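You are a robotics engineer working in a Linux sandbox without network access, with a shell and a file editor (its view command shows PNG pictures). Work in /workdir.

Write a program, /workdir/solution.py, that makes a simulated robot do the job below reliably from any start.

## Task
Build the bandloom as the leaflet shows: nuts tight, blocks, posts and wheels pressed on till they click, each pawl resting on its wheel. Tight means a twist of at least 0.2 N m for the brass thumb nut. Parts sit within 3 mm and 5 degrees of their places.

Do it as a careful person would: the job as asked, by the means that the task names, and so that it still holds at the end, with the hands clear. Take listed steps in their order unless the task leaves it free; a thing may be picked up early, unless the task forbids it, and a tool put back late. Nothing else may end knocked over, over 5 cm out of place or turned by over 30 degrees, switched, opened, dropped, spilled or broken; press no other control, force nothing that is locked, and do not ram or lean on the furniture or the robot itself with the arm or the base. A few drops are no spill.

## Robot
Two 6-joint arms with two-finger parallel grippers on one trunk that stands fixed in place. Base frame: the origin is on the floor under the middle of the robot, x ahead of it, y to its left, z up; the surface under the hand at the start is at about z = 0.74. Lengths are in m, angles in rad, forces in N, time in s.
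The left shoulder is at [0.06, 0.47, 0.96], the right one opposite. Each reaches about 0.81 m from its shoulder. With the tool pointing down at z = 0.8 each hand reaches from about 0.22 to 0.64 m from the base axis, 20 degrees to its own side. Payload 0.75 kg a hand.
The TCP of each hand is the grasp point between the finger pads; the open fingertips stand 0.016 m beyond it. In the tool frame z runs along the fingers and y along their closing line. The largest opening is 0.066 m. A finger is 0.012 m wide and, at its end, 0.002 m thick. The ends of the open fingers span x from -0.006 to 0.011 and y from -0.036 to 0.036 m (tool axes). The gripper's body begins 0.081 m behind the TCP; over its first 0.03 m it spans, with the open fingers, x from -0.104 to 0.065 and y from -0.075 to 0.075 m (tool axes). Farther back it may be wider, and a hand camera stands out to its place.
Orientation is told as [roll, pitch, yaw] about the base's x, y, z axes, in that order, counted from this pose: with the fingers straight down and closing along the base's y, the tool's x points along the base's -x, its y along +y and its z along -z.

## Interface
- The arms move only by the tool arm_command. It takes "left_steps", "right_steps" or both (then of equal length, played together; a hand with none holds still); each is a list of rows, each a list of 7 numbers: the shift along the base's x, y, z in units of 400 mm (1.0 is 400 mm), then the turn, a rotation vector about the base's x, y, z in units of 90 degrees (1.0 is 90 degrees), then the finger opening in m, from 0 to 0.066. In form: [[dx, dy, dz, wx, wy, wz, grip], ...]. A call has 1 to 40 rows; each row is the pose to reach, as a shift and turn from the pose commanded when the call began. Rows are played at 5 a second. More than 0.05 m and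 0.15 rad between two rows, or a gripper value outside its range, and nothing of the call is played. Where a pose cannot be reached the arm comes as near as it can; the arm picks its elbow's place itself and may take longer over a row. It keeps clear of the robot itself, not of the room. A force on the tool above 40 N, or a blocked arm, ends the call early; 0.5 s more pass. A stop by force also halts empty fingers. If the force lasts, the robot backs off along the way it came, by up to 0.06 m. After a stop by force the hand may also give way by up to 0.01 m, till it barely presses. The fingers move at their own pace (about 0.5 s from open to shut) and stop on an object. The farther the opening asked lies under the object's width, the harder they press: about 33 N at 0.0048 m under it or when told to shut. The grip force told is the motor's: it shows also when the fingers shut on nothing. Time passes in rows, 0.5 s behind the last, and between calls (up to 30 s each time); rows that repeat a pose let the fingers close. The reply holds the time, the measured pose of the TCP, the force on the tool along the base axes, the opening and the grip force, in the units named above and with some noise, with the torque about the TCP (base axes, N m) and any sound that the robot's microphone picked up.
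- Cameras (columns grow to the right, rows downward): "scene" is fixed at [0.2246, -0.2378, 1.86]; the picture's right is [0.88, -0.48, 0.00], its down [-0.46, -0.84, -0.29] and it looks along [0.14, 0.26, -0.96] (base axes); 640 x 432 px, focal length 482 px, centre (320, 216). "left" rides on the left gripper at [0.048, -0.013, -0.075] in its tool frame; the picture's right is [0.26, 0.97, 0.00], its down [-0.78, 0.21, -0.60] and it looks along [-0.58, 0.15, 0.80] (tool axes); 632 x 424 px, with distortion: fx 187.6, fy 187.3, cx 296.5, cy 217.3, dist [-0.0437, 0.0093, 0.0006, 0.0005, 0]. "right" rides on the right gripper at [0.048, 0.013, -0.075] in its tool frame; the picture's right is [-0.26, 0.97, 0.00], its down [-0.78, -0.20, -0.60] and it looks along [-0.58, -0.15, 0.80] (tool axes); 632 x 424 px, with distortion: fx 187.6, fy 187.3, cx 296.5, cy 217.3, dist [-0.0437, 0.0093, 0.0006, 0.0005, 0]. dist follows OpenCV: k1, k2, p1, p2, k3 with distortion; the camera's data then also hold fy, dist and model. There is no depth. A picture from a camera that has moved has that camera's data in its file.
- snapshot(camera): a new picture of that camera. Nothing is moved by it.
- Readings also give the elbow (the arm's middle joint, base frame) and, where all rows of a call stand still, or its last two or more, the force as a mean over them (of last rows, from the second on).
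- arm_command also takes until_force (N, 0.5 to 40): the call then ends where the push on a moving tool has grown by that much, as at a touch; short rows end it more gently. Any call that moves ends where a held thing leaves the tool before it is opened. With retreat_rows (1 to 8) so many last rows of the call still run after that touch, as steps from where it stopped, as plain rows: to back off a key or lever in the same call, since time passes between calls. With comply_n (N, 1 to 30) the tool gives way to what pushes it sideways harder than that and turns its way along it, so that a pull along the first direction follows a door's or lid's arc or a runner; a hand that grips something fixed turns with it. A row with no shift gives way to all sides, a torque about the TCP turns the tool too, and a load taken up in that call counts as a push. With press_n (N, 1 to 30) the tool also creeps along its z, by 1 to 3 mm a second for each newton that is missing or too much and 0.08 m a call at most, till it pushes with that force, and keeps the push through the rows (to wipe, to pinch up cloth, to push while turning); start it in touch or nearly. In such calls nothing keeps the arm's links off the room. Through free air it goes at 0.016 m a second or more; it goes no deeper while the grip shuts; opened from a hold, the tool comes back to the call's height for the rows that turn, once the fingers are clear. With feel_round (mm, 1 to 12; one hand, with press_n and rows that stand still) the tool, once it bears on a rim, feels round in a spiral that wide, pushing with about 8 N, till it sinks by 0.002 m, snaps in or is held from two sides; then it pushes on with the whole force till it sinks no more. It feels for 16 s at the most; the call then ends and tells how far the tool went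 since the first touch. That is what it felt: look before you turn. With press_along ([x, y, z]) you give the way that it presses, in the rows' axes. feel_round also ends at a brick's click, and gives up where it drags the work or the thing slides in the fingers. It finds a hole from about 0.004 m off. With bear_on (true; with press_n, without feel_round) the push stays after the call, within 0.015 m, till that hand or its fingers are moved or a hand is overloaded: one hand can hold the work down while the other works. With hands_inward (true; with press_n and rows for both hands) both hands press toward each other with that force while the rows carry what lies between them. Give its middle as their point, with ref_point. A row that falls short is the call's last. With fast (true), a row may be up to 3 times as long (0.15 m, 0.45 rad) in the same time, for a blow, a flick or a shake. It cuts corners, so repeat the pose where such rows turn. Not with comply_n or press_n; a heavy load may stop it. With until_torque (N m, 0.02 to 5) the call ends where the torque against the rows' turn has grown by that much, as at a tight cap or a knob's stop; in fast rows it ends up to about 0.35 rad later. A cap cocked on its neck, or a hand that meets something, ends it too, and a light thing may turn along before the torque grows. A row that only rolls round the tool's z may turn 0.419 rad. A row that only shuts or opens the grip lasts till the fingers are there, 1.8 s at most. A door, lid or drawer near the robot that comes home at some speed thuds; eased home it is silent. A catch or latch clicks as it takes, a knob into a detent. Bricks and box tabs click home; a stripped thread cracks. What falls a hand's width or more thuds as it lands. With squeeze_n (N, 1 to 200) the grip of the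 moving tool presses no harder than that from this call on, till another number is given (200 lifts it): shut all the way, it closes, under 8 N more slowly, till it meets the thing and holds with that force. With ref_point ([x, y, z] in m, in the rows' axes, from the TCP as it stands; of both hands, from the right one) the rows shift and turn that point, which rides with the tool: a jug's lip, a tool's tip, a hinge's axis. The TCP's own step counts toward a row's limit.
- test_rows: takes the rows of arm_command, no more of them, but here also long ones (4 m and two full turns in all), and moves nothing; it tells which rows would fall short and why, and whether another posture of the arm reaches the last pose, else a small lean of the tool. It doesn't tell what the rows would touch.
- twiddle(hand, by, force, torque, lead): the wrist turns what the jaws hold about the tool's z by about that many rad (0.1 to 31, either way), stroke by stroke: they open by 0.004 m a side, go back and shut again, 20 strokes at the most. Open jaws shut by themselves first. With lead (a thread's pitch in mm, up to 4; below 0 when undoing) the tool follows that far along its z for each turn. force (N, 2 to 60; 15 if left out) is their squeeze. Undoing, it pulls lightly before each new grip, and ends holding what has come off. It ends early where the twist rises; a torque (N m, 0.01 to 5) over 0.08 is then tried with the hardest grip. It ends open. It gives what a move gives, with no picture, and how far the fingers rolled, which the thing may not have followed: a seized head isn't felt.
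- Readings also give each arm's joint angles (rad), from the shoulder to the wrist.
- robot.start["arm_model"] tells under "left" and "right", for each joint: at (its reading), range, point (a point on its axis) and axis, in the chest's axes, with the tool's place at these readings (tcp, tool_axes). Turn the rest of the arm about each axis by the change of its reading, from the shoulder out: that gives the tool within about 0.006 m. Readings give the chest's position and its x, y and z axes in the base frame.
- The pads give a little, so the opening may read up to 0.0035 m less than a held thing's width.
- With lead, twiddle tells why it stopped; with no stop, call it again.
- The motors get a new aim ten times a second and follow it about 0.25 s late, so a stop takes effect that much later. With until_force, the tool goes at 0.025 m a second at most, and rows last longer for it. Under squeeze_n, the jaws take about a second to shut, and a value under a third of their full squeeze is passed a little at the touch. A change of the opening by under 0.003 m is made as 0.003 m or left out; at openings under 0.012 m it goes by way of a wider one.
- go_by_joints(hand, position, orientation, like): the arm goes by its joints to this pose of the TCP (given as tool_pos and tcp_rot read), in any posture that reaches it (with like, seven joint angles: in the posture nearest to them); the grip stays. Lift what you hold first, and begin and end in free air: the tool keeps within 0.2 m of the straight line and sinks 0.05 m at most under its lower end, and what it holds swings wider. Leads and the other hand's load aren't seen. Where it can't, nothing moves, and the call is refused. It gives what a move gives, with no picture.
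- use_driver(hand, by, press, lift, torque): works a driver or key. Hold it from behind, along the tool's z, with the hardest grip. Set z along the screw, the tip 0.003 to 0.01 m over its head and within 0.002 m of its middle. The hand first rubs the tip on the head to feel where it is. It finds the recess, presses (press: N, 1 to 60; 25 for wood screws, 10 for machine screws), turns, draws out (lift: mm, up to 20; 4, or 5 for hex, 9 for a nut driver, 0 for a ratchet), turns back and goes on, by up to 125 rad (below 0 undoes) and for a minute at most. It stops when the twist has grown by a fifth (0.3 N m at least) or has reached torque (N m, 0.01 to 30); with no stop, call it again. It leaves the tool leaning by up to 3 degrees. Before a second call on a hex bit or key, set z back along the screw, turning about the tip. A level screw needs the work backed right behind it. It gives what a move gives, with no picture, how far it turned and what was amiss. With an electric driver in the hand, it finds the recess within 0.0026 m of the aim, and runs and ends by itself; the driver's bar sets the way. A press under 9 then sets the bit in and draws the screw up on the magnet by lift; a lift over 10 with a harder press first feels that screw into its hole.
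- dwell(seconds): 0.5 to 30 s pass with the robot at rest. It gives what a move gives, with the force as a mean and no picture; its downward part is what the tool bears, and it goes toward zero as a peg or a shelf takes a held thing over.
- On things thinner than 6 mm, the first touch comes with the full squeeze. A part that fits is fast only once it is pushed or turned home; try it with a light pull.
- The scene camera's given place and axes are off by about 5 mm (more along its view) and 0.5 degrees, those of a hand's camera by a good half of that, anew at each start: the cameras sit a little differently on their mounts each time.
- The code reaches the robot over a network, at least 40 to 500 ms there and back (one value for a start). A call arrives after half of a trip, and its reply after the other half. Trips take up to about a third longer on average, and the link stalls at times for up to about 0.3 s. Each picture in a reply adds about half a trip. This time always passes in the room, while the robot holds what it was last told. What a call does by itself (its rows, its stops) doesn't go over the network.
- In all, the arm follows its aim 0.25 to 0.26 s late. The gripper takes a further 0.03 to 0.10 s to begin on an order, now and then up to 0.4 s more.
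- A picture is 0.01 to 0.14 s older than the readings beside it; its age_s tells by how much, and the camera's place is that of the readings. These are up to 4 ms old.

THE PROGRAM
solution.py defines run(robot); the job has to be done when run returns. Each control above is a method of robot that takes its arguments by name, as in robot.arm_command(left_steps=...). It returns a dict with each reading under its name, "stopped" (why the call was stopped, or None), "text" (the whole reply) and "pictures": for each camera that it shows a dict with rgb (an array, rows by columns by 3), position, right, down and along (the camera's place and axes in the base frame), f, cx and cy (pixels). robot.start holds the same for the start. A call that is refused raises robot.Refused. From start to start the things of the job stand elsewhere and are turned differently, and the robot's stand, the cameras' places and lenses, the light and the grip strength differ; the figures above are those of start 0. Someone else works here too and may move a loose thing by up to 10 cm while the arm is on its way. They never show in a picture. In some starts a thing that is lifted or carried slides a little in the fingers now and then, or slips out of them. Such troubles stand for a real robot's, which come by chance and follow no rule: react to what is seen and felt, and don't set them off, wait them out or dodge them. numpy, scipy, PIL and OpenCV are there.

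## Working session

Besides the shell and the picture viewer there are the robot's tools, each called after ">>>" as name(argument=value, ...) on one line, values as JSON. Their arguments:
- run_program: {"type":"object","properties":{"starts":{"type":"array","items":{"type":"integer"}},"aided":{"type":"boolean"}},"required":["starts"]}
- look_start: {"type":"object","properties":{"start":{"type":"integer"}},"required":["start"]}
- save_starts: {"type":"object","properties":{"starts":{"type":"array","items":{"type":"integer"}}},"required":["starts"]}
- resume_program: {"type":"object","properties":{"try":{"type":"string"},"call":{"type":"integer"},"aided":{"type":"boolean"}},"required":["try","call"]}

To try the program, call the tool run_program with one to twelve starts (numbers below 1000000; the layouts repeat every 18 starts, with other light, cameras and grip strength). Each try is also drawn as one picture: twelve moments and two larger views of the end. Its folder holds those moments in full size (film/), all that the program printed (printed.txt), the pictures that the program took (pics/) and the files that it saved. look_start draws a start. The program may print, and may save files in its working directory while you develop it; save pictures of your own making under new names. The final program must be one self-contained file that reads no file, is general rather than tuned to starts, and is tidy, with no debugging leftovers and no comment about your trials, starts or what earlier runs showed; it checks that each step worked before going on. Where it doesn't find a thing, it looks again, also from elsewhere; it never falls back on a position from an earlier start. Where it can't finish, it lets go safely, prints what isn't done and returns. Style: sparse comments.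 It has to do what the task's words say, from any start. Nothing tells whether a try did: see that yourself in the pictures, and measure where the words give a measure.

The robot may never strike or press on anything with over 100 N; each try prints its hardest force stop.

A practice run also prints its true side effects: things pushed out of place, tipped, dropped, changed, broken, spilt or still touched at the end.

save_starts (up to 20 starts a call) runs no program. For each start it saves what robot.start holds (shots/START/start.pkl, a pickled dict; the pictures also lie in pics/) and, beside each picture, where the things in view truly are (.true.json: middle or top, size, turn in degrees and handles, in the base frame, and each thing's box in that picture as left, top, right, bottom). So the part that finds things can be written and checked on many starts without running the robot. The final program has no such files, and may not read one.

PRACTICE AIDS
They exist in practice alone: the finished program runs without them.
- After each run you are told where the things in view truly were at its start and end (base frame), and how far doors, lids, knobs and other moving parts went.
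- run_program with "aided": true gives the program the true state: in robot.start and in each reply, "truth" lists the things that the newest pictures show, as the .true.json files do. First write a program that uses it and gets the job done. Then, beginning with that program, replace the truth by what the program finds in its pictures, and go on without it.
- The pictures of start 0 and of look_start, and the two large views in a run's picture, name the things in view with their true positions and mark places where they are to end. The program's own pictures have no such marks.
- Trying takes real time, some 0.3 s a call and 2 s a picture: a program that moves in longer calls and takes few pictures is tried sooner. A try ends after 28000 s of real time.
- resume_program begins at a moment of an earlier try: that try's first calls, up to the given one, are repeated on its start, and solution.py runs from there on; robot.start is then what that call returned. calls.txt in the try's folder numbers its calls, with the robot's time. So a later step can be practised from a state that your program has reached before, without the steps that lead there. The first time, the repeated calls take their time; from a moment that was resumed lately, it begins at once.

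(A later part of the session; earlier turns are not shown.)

```bash
cd /workdir; wc -l src/*.py dev/harness.py dev/x_j.py; cat src/i_eyes.py src/l_run.py
```

```text
   276 src/a_geom.py
   197 src/b_parts.py
   246 src/c_see.py
   230 src/d_arm.py
   118 src/e_calibrate.py
   357 src/f_find.py
   112 src/g_room.py
   216 src/h_plan.py
   337 src/i_eyes.py
   206 src/j_hands.py
   362 src/k_build.py
    74 src/l_run.py
    89 dev/harness.py
    16 dev/x_j.py
  2836 total


# ---------------------------------------------------------------- moving about and looking

LEANS = [(0, 0, 0)] + [(t * np.cos(a), t * np.sin(a), 0) for t in (0.3, 0.6, 0.85) for a in np.arange(8) * PI / 4]
STANCES = (expm(LEANS)[:, None] @ ROUND[::2, :3, :3] @ DOWN).reshape(-1, 3, 3)
RESTING, HELD = (0.001, 0.001, 0.0004, 0.02, 0.02, 0.04), (0.0015, 0.0003, 0.0012, 0.02, 0.05, 0.02)
NEAR, FAR = np.array([0.24, -0.56]), np.array([0.77, 0.84])


class Mishap(Exception):
    """Something did not go as meant."""


class Stuck(Mishap):
    """No grasp will do."""


class Blocked(Mishap):
    """No route will do."""


class Eyes:
    """The arms with their cameras, and what is known of the table. The mat is the first of the things."""

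    def __init__(self, robot):
        self.robot, self.heard = robot, []
        self.arms = [Arm(robot, side, self.heard) for side in ('left', 'right')]
        self.things, self.loom, self.still, self.duds, self.scene = [], [], [], [], None
        self.rng, self.failures, self.trying, self.shunned = np.random.default_rng(0), 0, None, []

    @property
    def base(self):
        return self.loom[0]

    @property
    def held(self):
        return [arm.held for arm in self.arms if arm.held][:1]

    def other(self, arm):
        return self.arms[arm.sign > 0]

    def loose(self, kind=None):
        return [t for t in self.things if t.kind in ([kind] if kind else KINDS) and t not in self.loom and not t.in_hand]

    def room(self, *without, arm=None, floor=TABLE):
        return Room([t for t in self.things if t not in without and not t.in_hand], self.other(arm).solids() if arm else (), floor)

    def scenery(self):
        return self.things + [Thing(LIMBS[shape], T) for arm in self.arms for shape, T in [(RAIL, arm.tool())] + hand_solids(arm.tool(), arm.gap)[1:]]

    def check(self, arm):
        """After a move: notes where the held part is, and whether it is still there."""
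        thing = arm.held
        if thing:
            thing.T = arm.tool() @ arm.hold
            if arm.gap < 0.6 * arm.width or 'left the tool' in str(arm.stopped):
                thing.T = rested(thing.kind, thing.T, self.things)
                arm.held, arm.load, arm.stopped, thing.in_hand, thing.lost = None, 0.0, 'empty', False, True
                raise Mishap(f'the {thing.kind.name} slipped out')
        if arm.stopped:
            raise Mishap(f'the {arm.side} arm stopped: {arm.stopped}')

    def travel(self, arm, T, grip=None, floor=TABLE, first=False):
        """Takes the tool to T; unless this arm has to go first, the other one makes way if need be."""
        arm.bias, arm.unsure, arm.watching, arm.gap = np.eye(4), True, False, arm.gap if grip is None else grip
        path = route(arm, arm.joints(T), self.room(arm=arm, floor=floor))
        if path is None and not first:
            self.park(self.other(arm), first=True)
            return self.travel(arm, T, grip, floor, True)
        if path is None:
            raise Blocked(f'no way for the {arm.side} arm')
        arm.glide(path, grip=grip)
        self.check(arm)
        if norm((arm.tool() - T)[:3, 3]) > 0.009 and norm(arm.force) < 12:
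            log('say', 'ADRIFT', arm.side, mm(diff(arm.tool(), T)))  #dbg
            arm.aim, arm.adrift = arm.q + arm.lead(arm.q, 0), 1.0
            self.line(arm, T)

    def line(self, arm, T, speed=0.01, **how):
        arm.glide(list(arm.joints(between(arm.tool(), T, np.array([0.5, 1])))), speed, **how)
        self.check(arm)

    def settle(self, arm, T, tolerance=0.0008, tries=3):
        arm.settle(arm.joints(T), tolerance, tries)
        self.check(arm)

    def park(self, arm, floor=TABLE, first=False):
        T = pose(expm(-1.1 * arm.sign * EZ) @ DOWN, (0.18, 0.23 * arm.sign, 1.0))
        if not arm.held and norm(arm.tool()[:3, 3] - T[:3, 3]) > 0.03:
            self.travel(arm, T, None, floor, first)
        if not arm.held and arm.adrift:
            arm.go_by_joints(arm.joints(T))

    def overview(self):
        """A picture from the scene camera."""
        view = View(self.robot.snapshot(camera='scene')['pictures']['scene'])
        view.T = self.scene.T if self.scene else view.T
        view.cover([solid for arm in self.arms for solid in arm.solids()])
        return view

    def tour(self, arm, spots, count, height, seen=None, variety=0.3, face=EZ):
        """Pictures of the spots from so many places, with the hand above the height; `seen` adds up how well each was shown."""
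        seen, views = np.zeros(len(spots)) if seen is None else seen, []
        hand = np.concatenate([apply(T, shape.corners) for shape, T in hand_solids(np.eye(4), WIDEST)])
        R, own = STANCES[self.rng.integers(len(STANCES), size=4000)], spots[np.argsort(-arm.sign * spots[:, 1])[:len(spots) * 3 // 5 + 1]]
        xy = own[self.rng.integers(len(own), size=len(R)), :2] + self.rng.normal(0.06 * face[:2], 0.04, (len(R), 2))
        T = pose(R, np.c_[xy, height + 0.02 - (R[:, 2] @ hand.T).min(1) + self.rng.exponential(0.03, len(R)) * (height < 0.82)])
        T = T[(slack(arm.joints(T)) > 0.08) & (T[:, 0, 3] > 0.24)][:1200]
        shown, rays = arm.shows(T, spots)
        far = np.linalg.norm(rays, axis=2)
        worth = shown * (0.02 - rays @ face).clip(0) / far * (0.2 / far.clip(0.12)) ** 2 * min(1, len(spots) / 100 + 0.2)
        room, q, novelty = self.room(arm=arm), arm.joints(T), np.full(len(T), 1.5)
        self.park(self.other(arm))
        while len(views) < count and novelty.any():
            i = np.argmax((1 - np.exp(-worth)) @ np.exp(-seen) * novelty ** variety + 1e-9 * novelty)
            novelty[i] = 0
            if room.clearance(hand_solids(T[i], WIDEST), 0.025) >= 0.025:
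                self.travel(arm, T[i], WIDEST, height)
                views.append(arm.snapshot())
                seen += worth[i] * views[-1].open_to(spots, [t.solid for t in self.loom])
                novelty = np.minimum(novelty, np.linalg.norm((q - q[i]) * (1, 1, 1, 1, 1.3, 0.5), axis=1))
        self.park(arm, height)
        return views

    def survey(self):
        """Finds the mat and the base, calibrates the arms by them, and finds the parts."""
        for arm in self.arms:
            arm.go_by_joints(arm.joints(pose(expm(-1.1 * arm.sign * EZ) @ DOWN, (0.18, 0.23 * arm.sign, 1.0))))
        scene = self.scene = self.overview()
        mat, plate, leaflet = find_layout([scene])
        self.things = [mat, leaflet]
        spots = apply(mat.T, grid(np.arange(-0.17, 0.18, 0.04), np.arange(-0.43, 0.46, 0.04), [0.005]))
        seen, views = np.zeros(len(spots)), []
        for arm in self.arms:
            own = self.tour(arm, spots, 6, 0.86, seen, 1)
            fit_mount(arm, own)
            align_roughly(arm, [arm.locate(v) for v in own], scene, mat, plate)
            views += own
        mat, plate, _ = find_layout([scene] + [v.arm.locate(v) for v in views])
        for sigmas in ((9, 8, 7, 6, 5, 4), (4, 3, 3, 2, 2, 1.5)):
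            calibrate(self.arms, [v.arm.locate(v) for v in views], scene, [mat, plate], [plate], sigmas)
        log('say', 'survey fits %.2f %.2f' % (rate(mat, views, [plate]), rate(plate, views, [])))  #dbg
        if min(rate(mat, views, [plate]), rate(plate, views, [])) < 0.47:
            raise Mishap('the pictures do not agree on the mat and the base')
        self.loom = [max((Thing(BASE, T) for T in plate.T @ HALF_TURN), key=lambda base: rate(base, views, []))]
        self.things = [mat, leaflet, self.base] + [Thing(kind, mat.T @ T) for kind, T in FITTINGS]
        spots = apply(mat.T, grid(np.arange(-0.21, 0.24, 0.04), np.arange(-0.53, 0.66, 0.04), [0.005]))
        spots = spots[level_at(self.things, spots) < MAT + 0.005]
        seen = np.zeros(len(spots))
        views += self.tour(self.arms[1], spots[spots[:, 1] < mat.T[1, 3] + 0.1], 8, 0.835)
        views += self.tour(self.arms[0], spots[spots[:, 1] > mat.T[1, 3] - 0.1], 5, 0.86)
        for sigmas in ((3, 2, 2, 1.5, 1.2, 1), (3, 2.5, 2, 1.5, 1.5, 1.2)):
            calibrate(self.arms, views, scene, [mat, self.base] + [t for t in self.loose() if t.fit > 0.52], self.things, sigmas)
            for thing, (_, T) in zip(self.things[3:], FITTINGS):
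                thing.T = mat.T @ T
            self.things = [t for t in self.things if t.merit > 0.05]
            for thing in self.loose():
                refine(thing, best_views(views + [scene], thing, self.things, 6)[0], self.things)
            find(KINDS[1:], views + [scene], self.things, NEAR, FAR)
        for thing in self.loose():
            thing.lost = thing.merit < 0.04
        if self.lacking():
            self.search(self.lacking())
        self.still = self.loose()
        log('survey', self, views)  #dbg

    def find_loom(self, view, reach):
        """Seeks the loom within the reach of where it was, and moves it if it fits clearly better elsewhere."""
        def fitted(motion):
            loom = [Thing(t.kind, motion @ t.T) for t in self.loom]
            count, fit = adjust([(view, t) for t in loom[:3]], [loom], spread(FLAT), (4, 3, 2, 2, 1.5, 1.2), others + loom)[2].T
            return count @ fit / (count.sum() + 20), loom

        centre, others = pose(p=self.base.T[:3, 3]), [t for t in self.scenery() if t not in self.loom]
        step = 0.012 if hasattr(view, 'arm') else reach
        motions = (pose(p=box_of(reach, step))[:, None] @ centre @ turn(EZ, np.arange(-7, 8) * reach) @ inv(centre)).reshape(-1, 4, 4)
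        shifts = box_of(step / 2, 0.003)
        i, j = best_of(sum(edge_scores(view, t.shape, motions @ t.T, shifts, 3, 80) for t in self.loom[:3]))
        (kept, near), (fit, far) = fitted(np.eye(4)), fitted(moved(motions[i], shifts[j]))
        loom = far if fit > kept + 0.05 else near
        log('say', '  loom fit %.2f %.2f' % (kept, fit), mm(diff(loom[0].T, self.base.T)))  #dbg
        if hasattr(view, 'arm') or abs(loom[0].T - self.base.T)[:2].max(0) @ (0.15, 0, 0, 1) > 0.004:
            for thing, found in zip(self.loom, loom):
                thing.T = found.T

    def marks(self, views, free=()):
        return [t for t in self.things if t.kind in (SHEET, BASE) or t in free or t.kind in KINDS and not t.in_hand and not t.lost
                and min(norm(t.centre - v.T[:3, 3]) for v in views) < 0.12 + t.shape.radius]

    def align(self, views, *free):
        """Fits the views, the loom and the free things to one another. Returns how well the loom fits."""
        marks = self.marks(views, free)
        prior = spread(*[(0.0015, 0.006)] * len(views), (0.001, 0.001, 0.0002, 0.001, 0.001, 0.005), *[RESTING] * len(free))
        fits = adjust([(v, t) for t in marks for v in views], [[v] for v in views] + [self.loom] + [[t] for t in free], prior,
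                      (3, 2.5, 2, 1.5, 1.2, 1), self.scenery())[2].reshape(len(marks), len(views), 2)
        for thing, (count, fit) in zip(marks, np.swapaxes(fits, 1, 2)):
            thing.fit = count @ fit / (count.sum() + 8)
        log('look', self, views, marks)  #dbg
        count, fit = fits[[t in self.loom[:3] for t in marks]].reshape(-1, 2).T
        log('say', '  loom %d %.2f' % (count.sum(), count @ fit / (count.sum() + 1)))  #dbg
        return (count @ fit + 30) / (count.sum() + 30)

    def watch(self, arm, tools):
        """Takes the idle hand to where it sees the held part from another side, and is clear of the working arm at these poses."""
        idle, shape, n = self.other(arm), arm.held.shape, 15000
        room = Room([t for t in self.things if not t.in_hand], [solid for U in tools for solid in arm.solids(arm.joints(U))])
        P = apply(tools[1] @ arm.hold, self.rng.choice(shape.skin(shape.radius / 5), 40))
        R = expm(self.rng.normal(0, (0.7, 0.7, 0), (n, 3))) @ expm(self.rng.uniform(-PI, PI, (n, 1)) * EZ) @ DOWN
        spots = apply(idle.eye(), unit(self.rng.uniform((-0.8, -0.7, 1), (0.8, 0.7, 1), (n, 3))) * self.rng.uniform(0.11, 0.3, (n, 1)))
        T = pose(R, P.mean(0) - (R @ spots[..., None])[..., 0])
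        T = T[(slack(idle.joints(T)) > 0.1) & (T[:, 2, 2] < -0.2) & (T[:, 0, 3] > 0.22)]
        outline = apply(T, np.r_[PALM_POINTS, grid([0], (-0.04, 0.04), (-0.03, 0.016))])
        gaps = KDTree(room.middles).query(outline, distance_upper_bound=0.05)[0]
        T = T[np.minimum(gaps, outline[..., 2] - MAT).min(1) > 0.036]
        shown, rays = idle.shows(T, P)
        worth = shown * np.sum(np.cross(unit(rays), unit(P - (tools[1] @ arm.eye())[:3, 3])) ** 2, -1) / np.sum(rays ** 2, -1).clip(0.02)
        screens = [t.solid for t in self.loom if overlap(t, arm.held) > -0.15] + arm.solids(arm.joints(tools[1]))[1:-1]
        best = 2.0, None
        for i in np.argsort(-worth.mean(1))[:150]:
            if worth[i].mean() > best[0]:
                hidden = np.any([screen.hides(apply(inv(U), P), apply(inv(U), P[0] - rays[i, 0]), -0.001) for screen, U in screens], 0)
                merit = np.mean(worth[i] * ~hidden)
                if merit > best[0] and room.clearance(hand_solids(T[i], WIDEST) + idle.solids(idle.joints(T[i]))[-2:-1], 0.025) >= 0.025:
                    best = merit, T[i]
        log('say', '  watch', len(T), '%.1f' % best[0], best[1] is not None and (mm(apply(best[1], idle.eye()[:3, 3]) - P.mean(0), 0), 'lean %.2f' % angle(best[1][:3, 2], -EZ)))  #dbg
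        if best[1] is not None:
            with contextlib.suppress(Blocked):
                self.travel(idle, best[1], WIDEST, first=True)
                view = self.picture(idle)
                before = view.T
                idle.watching = orient(view, self.loom, self.scenery()) > 0.42
                idle.bias = view.T @ inv(before)

    def picture(self, arm):
        """A picture from the hand's camera, with what the other arm hides marked in it."""
        view = arm.snapshot()
        view.cover([solid for solid in self.other(arm).solids() if solid[0] in (PALM, FOREARM)])
        return view

    def look(self, arm, *free):
        """Takes pictures, and corrects by them where the hand is, the free things, and the part in the hand."""
        views = [self.picture(a) for a in (arm, self.other(arm)) if a is arm or a.watching]
        before = [t.T for t in views + list(free)]
        if arm.unsure:
            orient(views[0], self.marks(views[:1], free), self.scenery())
            arm.unsure = False
        if self.align(views, *free) < 0.42:
            for t, T in zip(views + list(free), before):
                t.T = T
            self.find_loom(views[0], 0.024)
            self.align(views, *free)
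        for view, T in zip(views, before):
            view.arm.bias = view.T @ inv(T) @ view.arm.bias
        for thing in free:
            sharpen(thing, views, self.scenery(), spread(RESTING))
        if arm.held:
            self.look_in_hand(arm, views)
        return views

    def look_in_hand(self, arm, views):
        """Fits the held part to the views; if they do not bear it out, tries how it may have slid in the fingers."""
        def possible(found):
            return found.shape.distance(apply(inv(found.T) @ tool, [TIP - 0.005 * EZ]))[0] < 0.005 and max(overlap(found, t) for t in self.loom) < 0.004

        thing, tool, scenery, sigmas = arm.held, arm.tool(), self.scenery(), (6, 5, 4, 3, 2, 1.5, 1.2, 1)
        R, T = tool[:3, :3], tool @ arm.hold
        motion = np.block([[R, np.cross(R.T, apply(T, thing.kind.centre) - apply(tool, TIP)).T], [0 * R, R]])
        if thing.kind is HEDDLE:
            # The hand's own camera looks along the heddle and cannot tell where it is held.
            motion[:3] -= 0.8 * np.outer(T[:3, 0], T[:3, 0]) @ motion[:3]
            T = lengthwise(fitted(thing, T, views, scenery, motion @ spread(HELD) @ motion.T), views, [t for t in scenery if t is not thing]) if views[1:] else T
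        prior = motion @ spread(HELD) @ motion.T
        found = fitted(thing, T, views, scenery, prior, sigmas)
        if found.fit < 0.57:
            turns = grid((0, -0.2, 0.2) if thing.kind.round or thing.kind is PAWL else (0,), np.arange(-0.64, 0.65, 0.08), [0])
            poses = tool @ pose(expm(turns), TIP) @ pose(p=-TIP) @ arm.hold
            shifts = grid(np.arange(-5, 6), [0], np.arange(-5, 6)) * 0.0025 @ R.T
            scores = sum(edge_scores(view, thing.shape, poses, shifts, 3, 80) for view in views)
            slid = [fitted(thing, moved(poses[i], shifts[np.argmax(scores[i])]), views, scenery, prior, sigmas) for i in np.argsort(-scores.max(1))[:5]]
            found = fittest([found] + [t for t in slid if t.fit > found.fit + 0.12 / len(views) and possible(t)])
        thing.T, thing.fit = thing.kind.nearest(found.T, T), found.fit
        sharpen(thing, views, scenery, prior)
        log('hold', self, views, diff(inv(tool) @ thing.T, arm.hold), thing.fit)  #dbg
        arm.hold = inv(tool) @ thing.T

    def lacking(self):
        return [kind for kind in KINDS if sum(t.kind is kind for t in self.things) < kind.count]

    def gather(self, lo, hi, count, height, level=MAT + 0.02, marks=None, face=EZ):
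        """About so many pictures of the level between two corners, from the way it faces, each arm taking those on its side."""
        spots, views = grid(*[np.linspace(a, b, int((b - a) / 0.04) + 2) for a, b in zip(lo, hi)], [level]), []
        for arm in self.arms:
            side = (spots[:, 1] - 0.03) * arm.sign
            own = spots[side > -0.08 if hi[1] - lo[1] > 0.15 else np.full(len(side), side.mean() > 0)]
            views += self.tour(arm, own, int(np.ceil(count * len(own) / len(spots))), height, face=face) if len(own) else []
        for view in views:
            orient(view, marks or self.marks([view]), self.things)
        return views

    def search(self, kinds):
        """Looks over the whole table for the lacking parts of these kinds."""
        find(kinds, self.gather(NEAR, FAR, 12, MAT + 0.1) + [self.overview()], self.things, NEAR - 0.05, FAR + 0.05, 0.3, self.duds)
        log('say', 'search', [(t.kind.name, t.centre, round(t.merit, 2)) for t in self.things[-2:] if t.kind in kinds])  #dbg

    def refind(self, thing):
        """Seeks a lost thing where it was, then farther round; till then it stays an obstacle."""
        kind, views, others = thing.kind, [], [t for t in self.things if t is not thing]
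        for reach, count, doubt, level in ((0.02, 4, 0, thing.centre[2]), (0.11, 5, 0.1, MAT + 0.02)):
            lo, hi = (np.clip(thing.centre[:2] + sign * (reach + kind.shape.radius / 2), NEAR, FAR) for sign in (-1, 1))
            views += self.gather(lo, hi, count, level + 0.055 + kind.shape.radius / 4, level)
            more = others[:]
            find([kind], views + [self.overview()], more, lo - 0.05, hi + 0.05, doubt, self.duds)
            options = more[len(others):] + seek_near(thing, views, others)
            log('say', 'refind', kind.name, reach, [(t.centre, round(t.fit, 2), round(t.merit, 2)) for t in options])  #dbg
            if options:
                self.things = others + [fittest(options)]
                return
        self.things = others
        self.search([kind])

    def take_stock(self):
        """With both hands out of the way, sees what has moved since the last time, and finds whatever is lost."""
        for arm in sorted(self.arms, key=lambda arm: not arm.watching):
            self.park(arm)
        old, self.scene = self.scene, self.overview()
        self.find_loom(self.scene, 0.04)
        change = (tones(cv2.blur(self.scene.rgb, (2, 2))) - tones(cv2.blur(old.rgb, (2, 2)))) / np.float32([0.14, 0.1, 0.35])
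        for thing in self.loose():
            P = apply(thing.T, thing.shape.skin(0.004))
            P = P[self.scene.open_to(P, in_front(old, thing, self.things)) & old.open_to(P)]
            if len(P) and thing in self.still and np.mean(abs(sample(change, old.project(P))).max(1) > 1) > 0.45:
                thing.lost = True
        for thing in [t for t in self.loose() if t.lost and not self.held]:
            log('say', 'lost', thing.kind.name, thing.centre)  #dbg
            self.refind(thing)
        self.still = self.loose()


# ---------------------------------------------------------------- the job

class Job(Builder):
    def persist(self, action, *details, keep=None, tries=8):
        """Repeats the action until it works; a part of the kind to keep may stay in the hand for one more try."""
        self.shunned = []
        for self.failures in range(tries):
            self.trying = None
            try:
                self.get_clear()
                for thing in self.held:
                    if thing.kind is not keep or self.failures % 3 == 2:
                        self.put_aside(thing)
                return action(*details)
            except Exception as error:
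                trouble = error
                self.shunned += [] if self.trying is None else [self.trying]
                log('mishap', error)  #dbg
        raise Mishap(trouble)

    def get_clear(self):
        """Draws a hand back from whatever it has run into or lost."""
        for arm in self.arms:
            if arm.stopped and arm.stopped != 'out of reach':
                self.line(arm, moved(arm.tool(), 0.02 * EZ) if arm.held else arm.tool() @ shift(z=-BACK))
            if arm.stopped or arm.held:
                arm.set_grip(arm.grip)
                self.check(arm)

    def review(self):
        """Makes sure that the parts which only lie in their places are still there."""
        self.take_stock()
        views = self.gather(self.base.T[:2, 3] - 0.14, self.base.T[:2, 3] + 0.14, 6, MAT + 0.15, MAT + 0.06, self.loom)
        for goal in self.goals:
            log('review', self, goal, views)  #dbg
            if goal.kind in (PAWL, BOBBIN, HEDDLE):
                goal.done = self.sight(goal, views) and goal.out < 0.002 and abs(goal.spin) < 0.09

    def complete(self):
        while todo := [goal for goal in self.goals if not goal.done]:
            self.persist(self.place, todo[0], keep=todo[0].kind)

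    def prepare(self):
        self.persist(self.survey, tries=3)
        log('checkpoint', self, 'survey')  #dbg
        with contextlib.suppress(Mishap):
            self.persist(self.site_base, tries=4)

    def build(self):
        self.complete()
        for _ in range(3):
            with contextlib.suppress(Mishap):
                self.persist(self.review, tries=2)
            if all(goal.done for goal in self.goals):
                return
            self.complete()

    def withdraw(self):
        self.persist(lambda: [self.park(arm) for arm in self.arms], tries=6)


def run(robot):
    job = Job(robot)
    try:
        job.prepare()
        job.build()
    except Mishap as trouble:
        print('Gave up:', trouble)
    with contextlib.suppress(Mishap):
        job.withdraw()
    undone = [goal.kind.name for goal in job.goals if not goal.done]
    print('Not done: ' + ', '.join(undone) if undone else 'The bandloom is built.')
```

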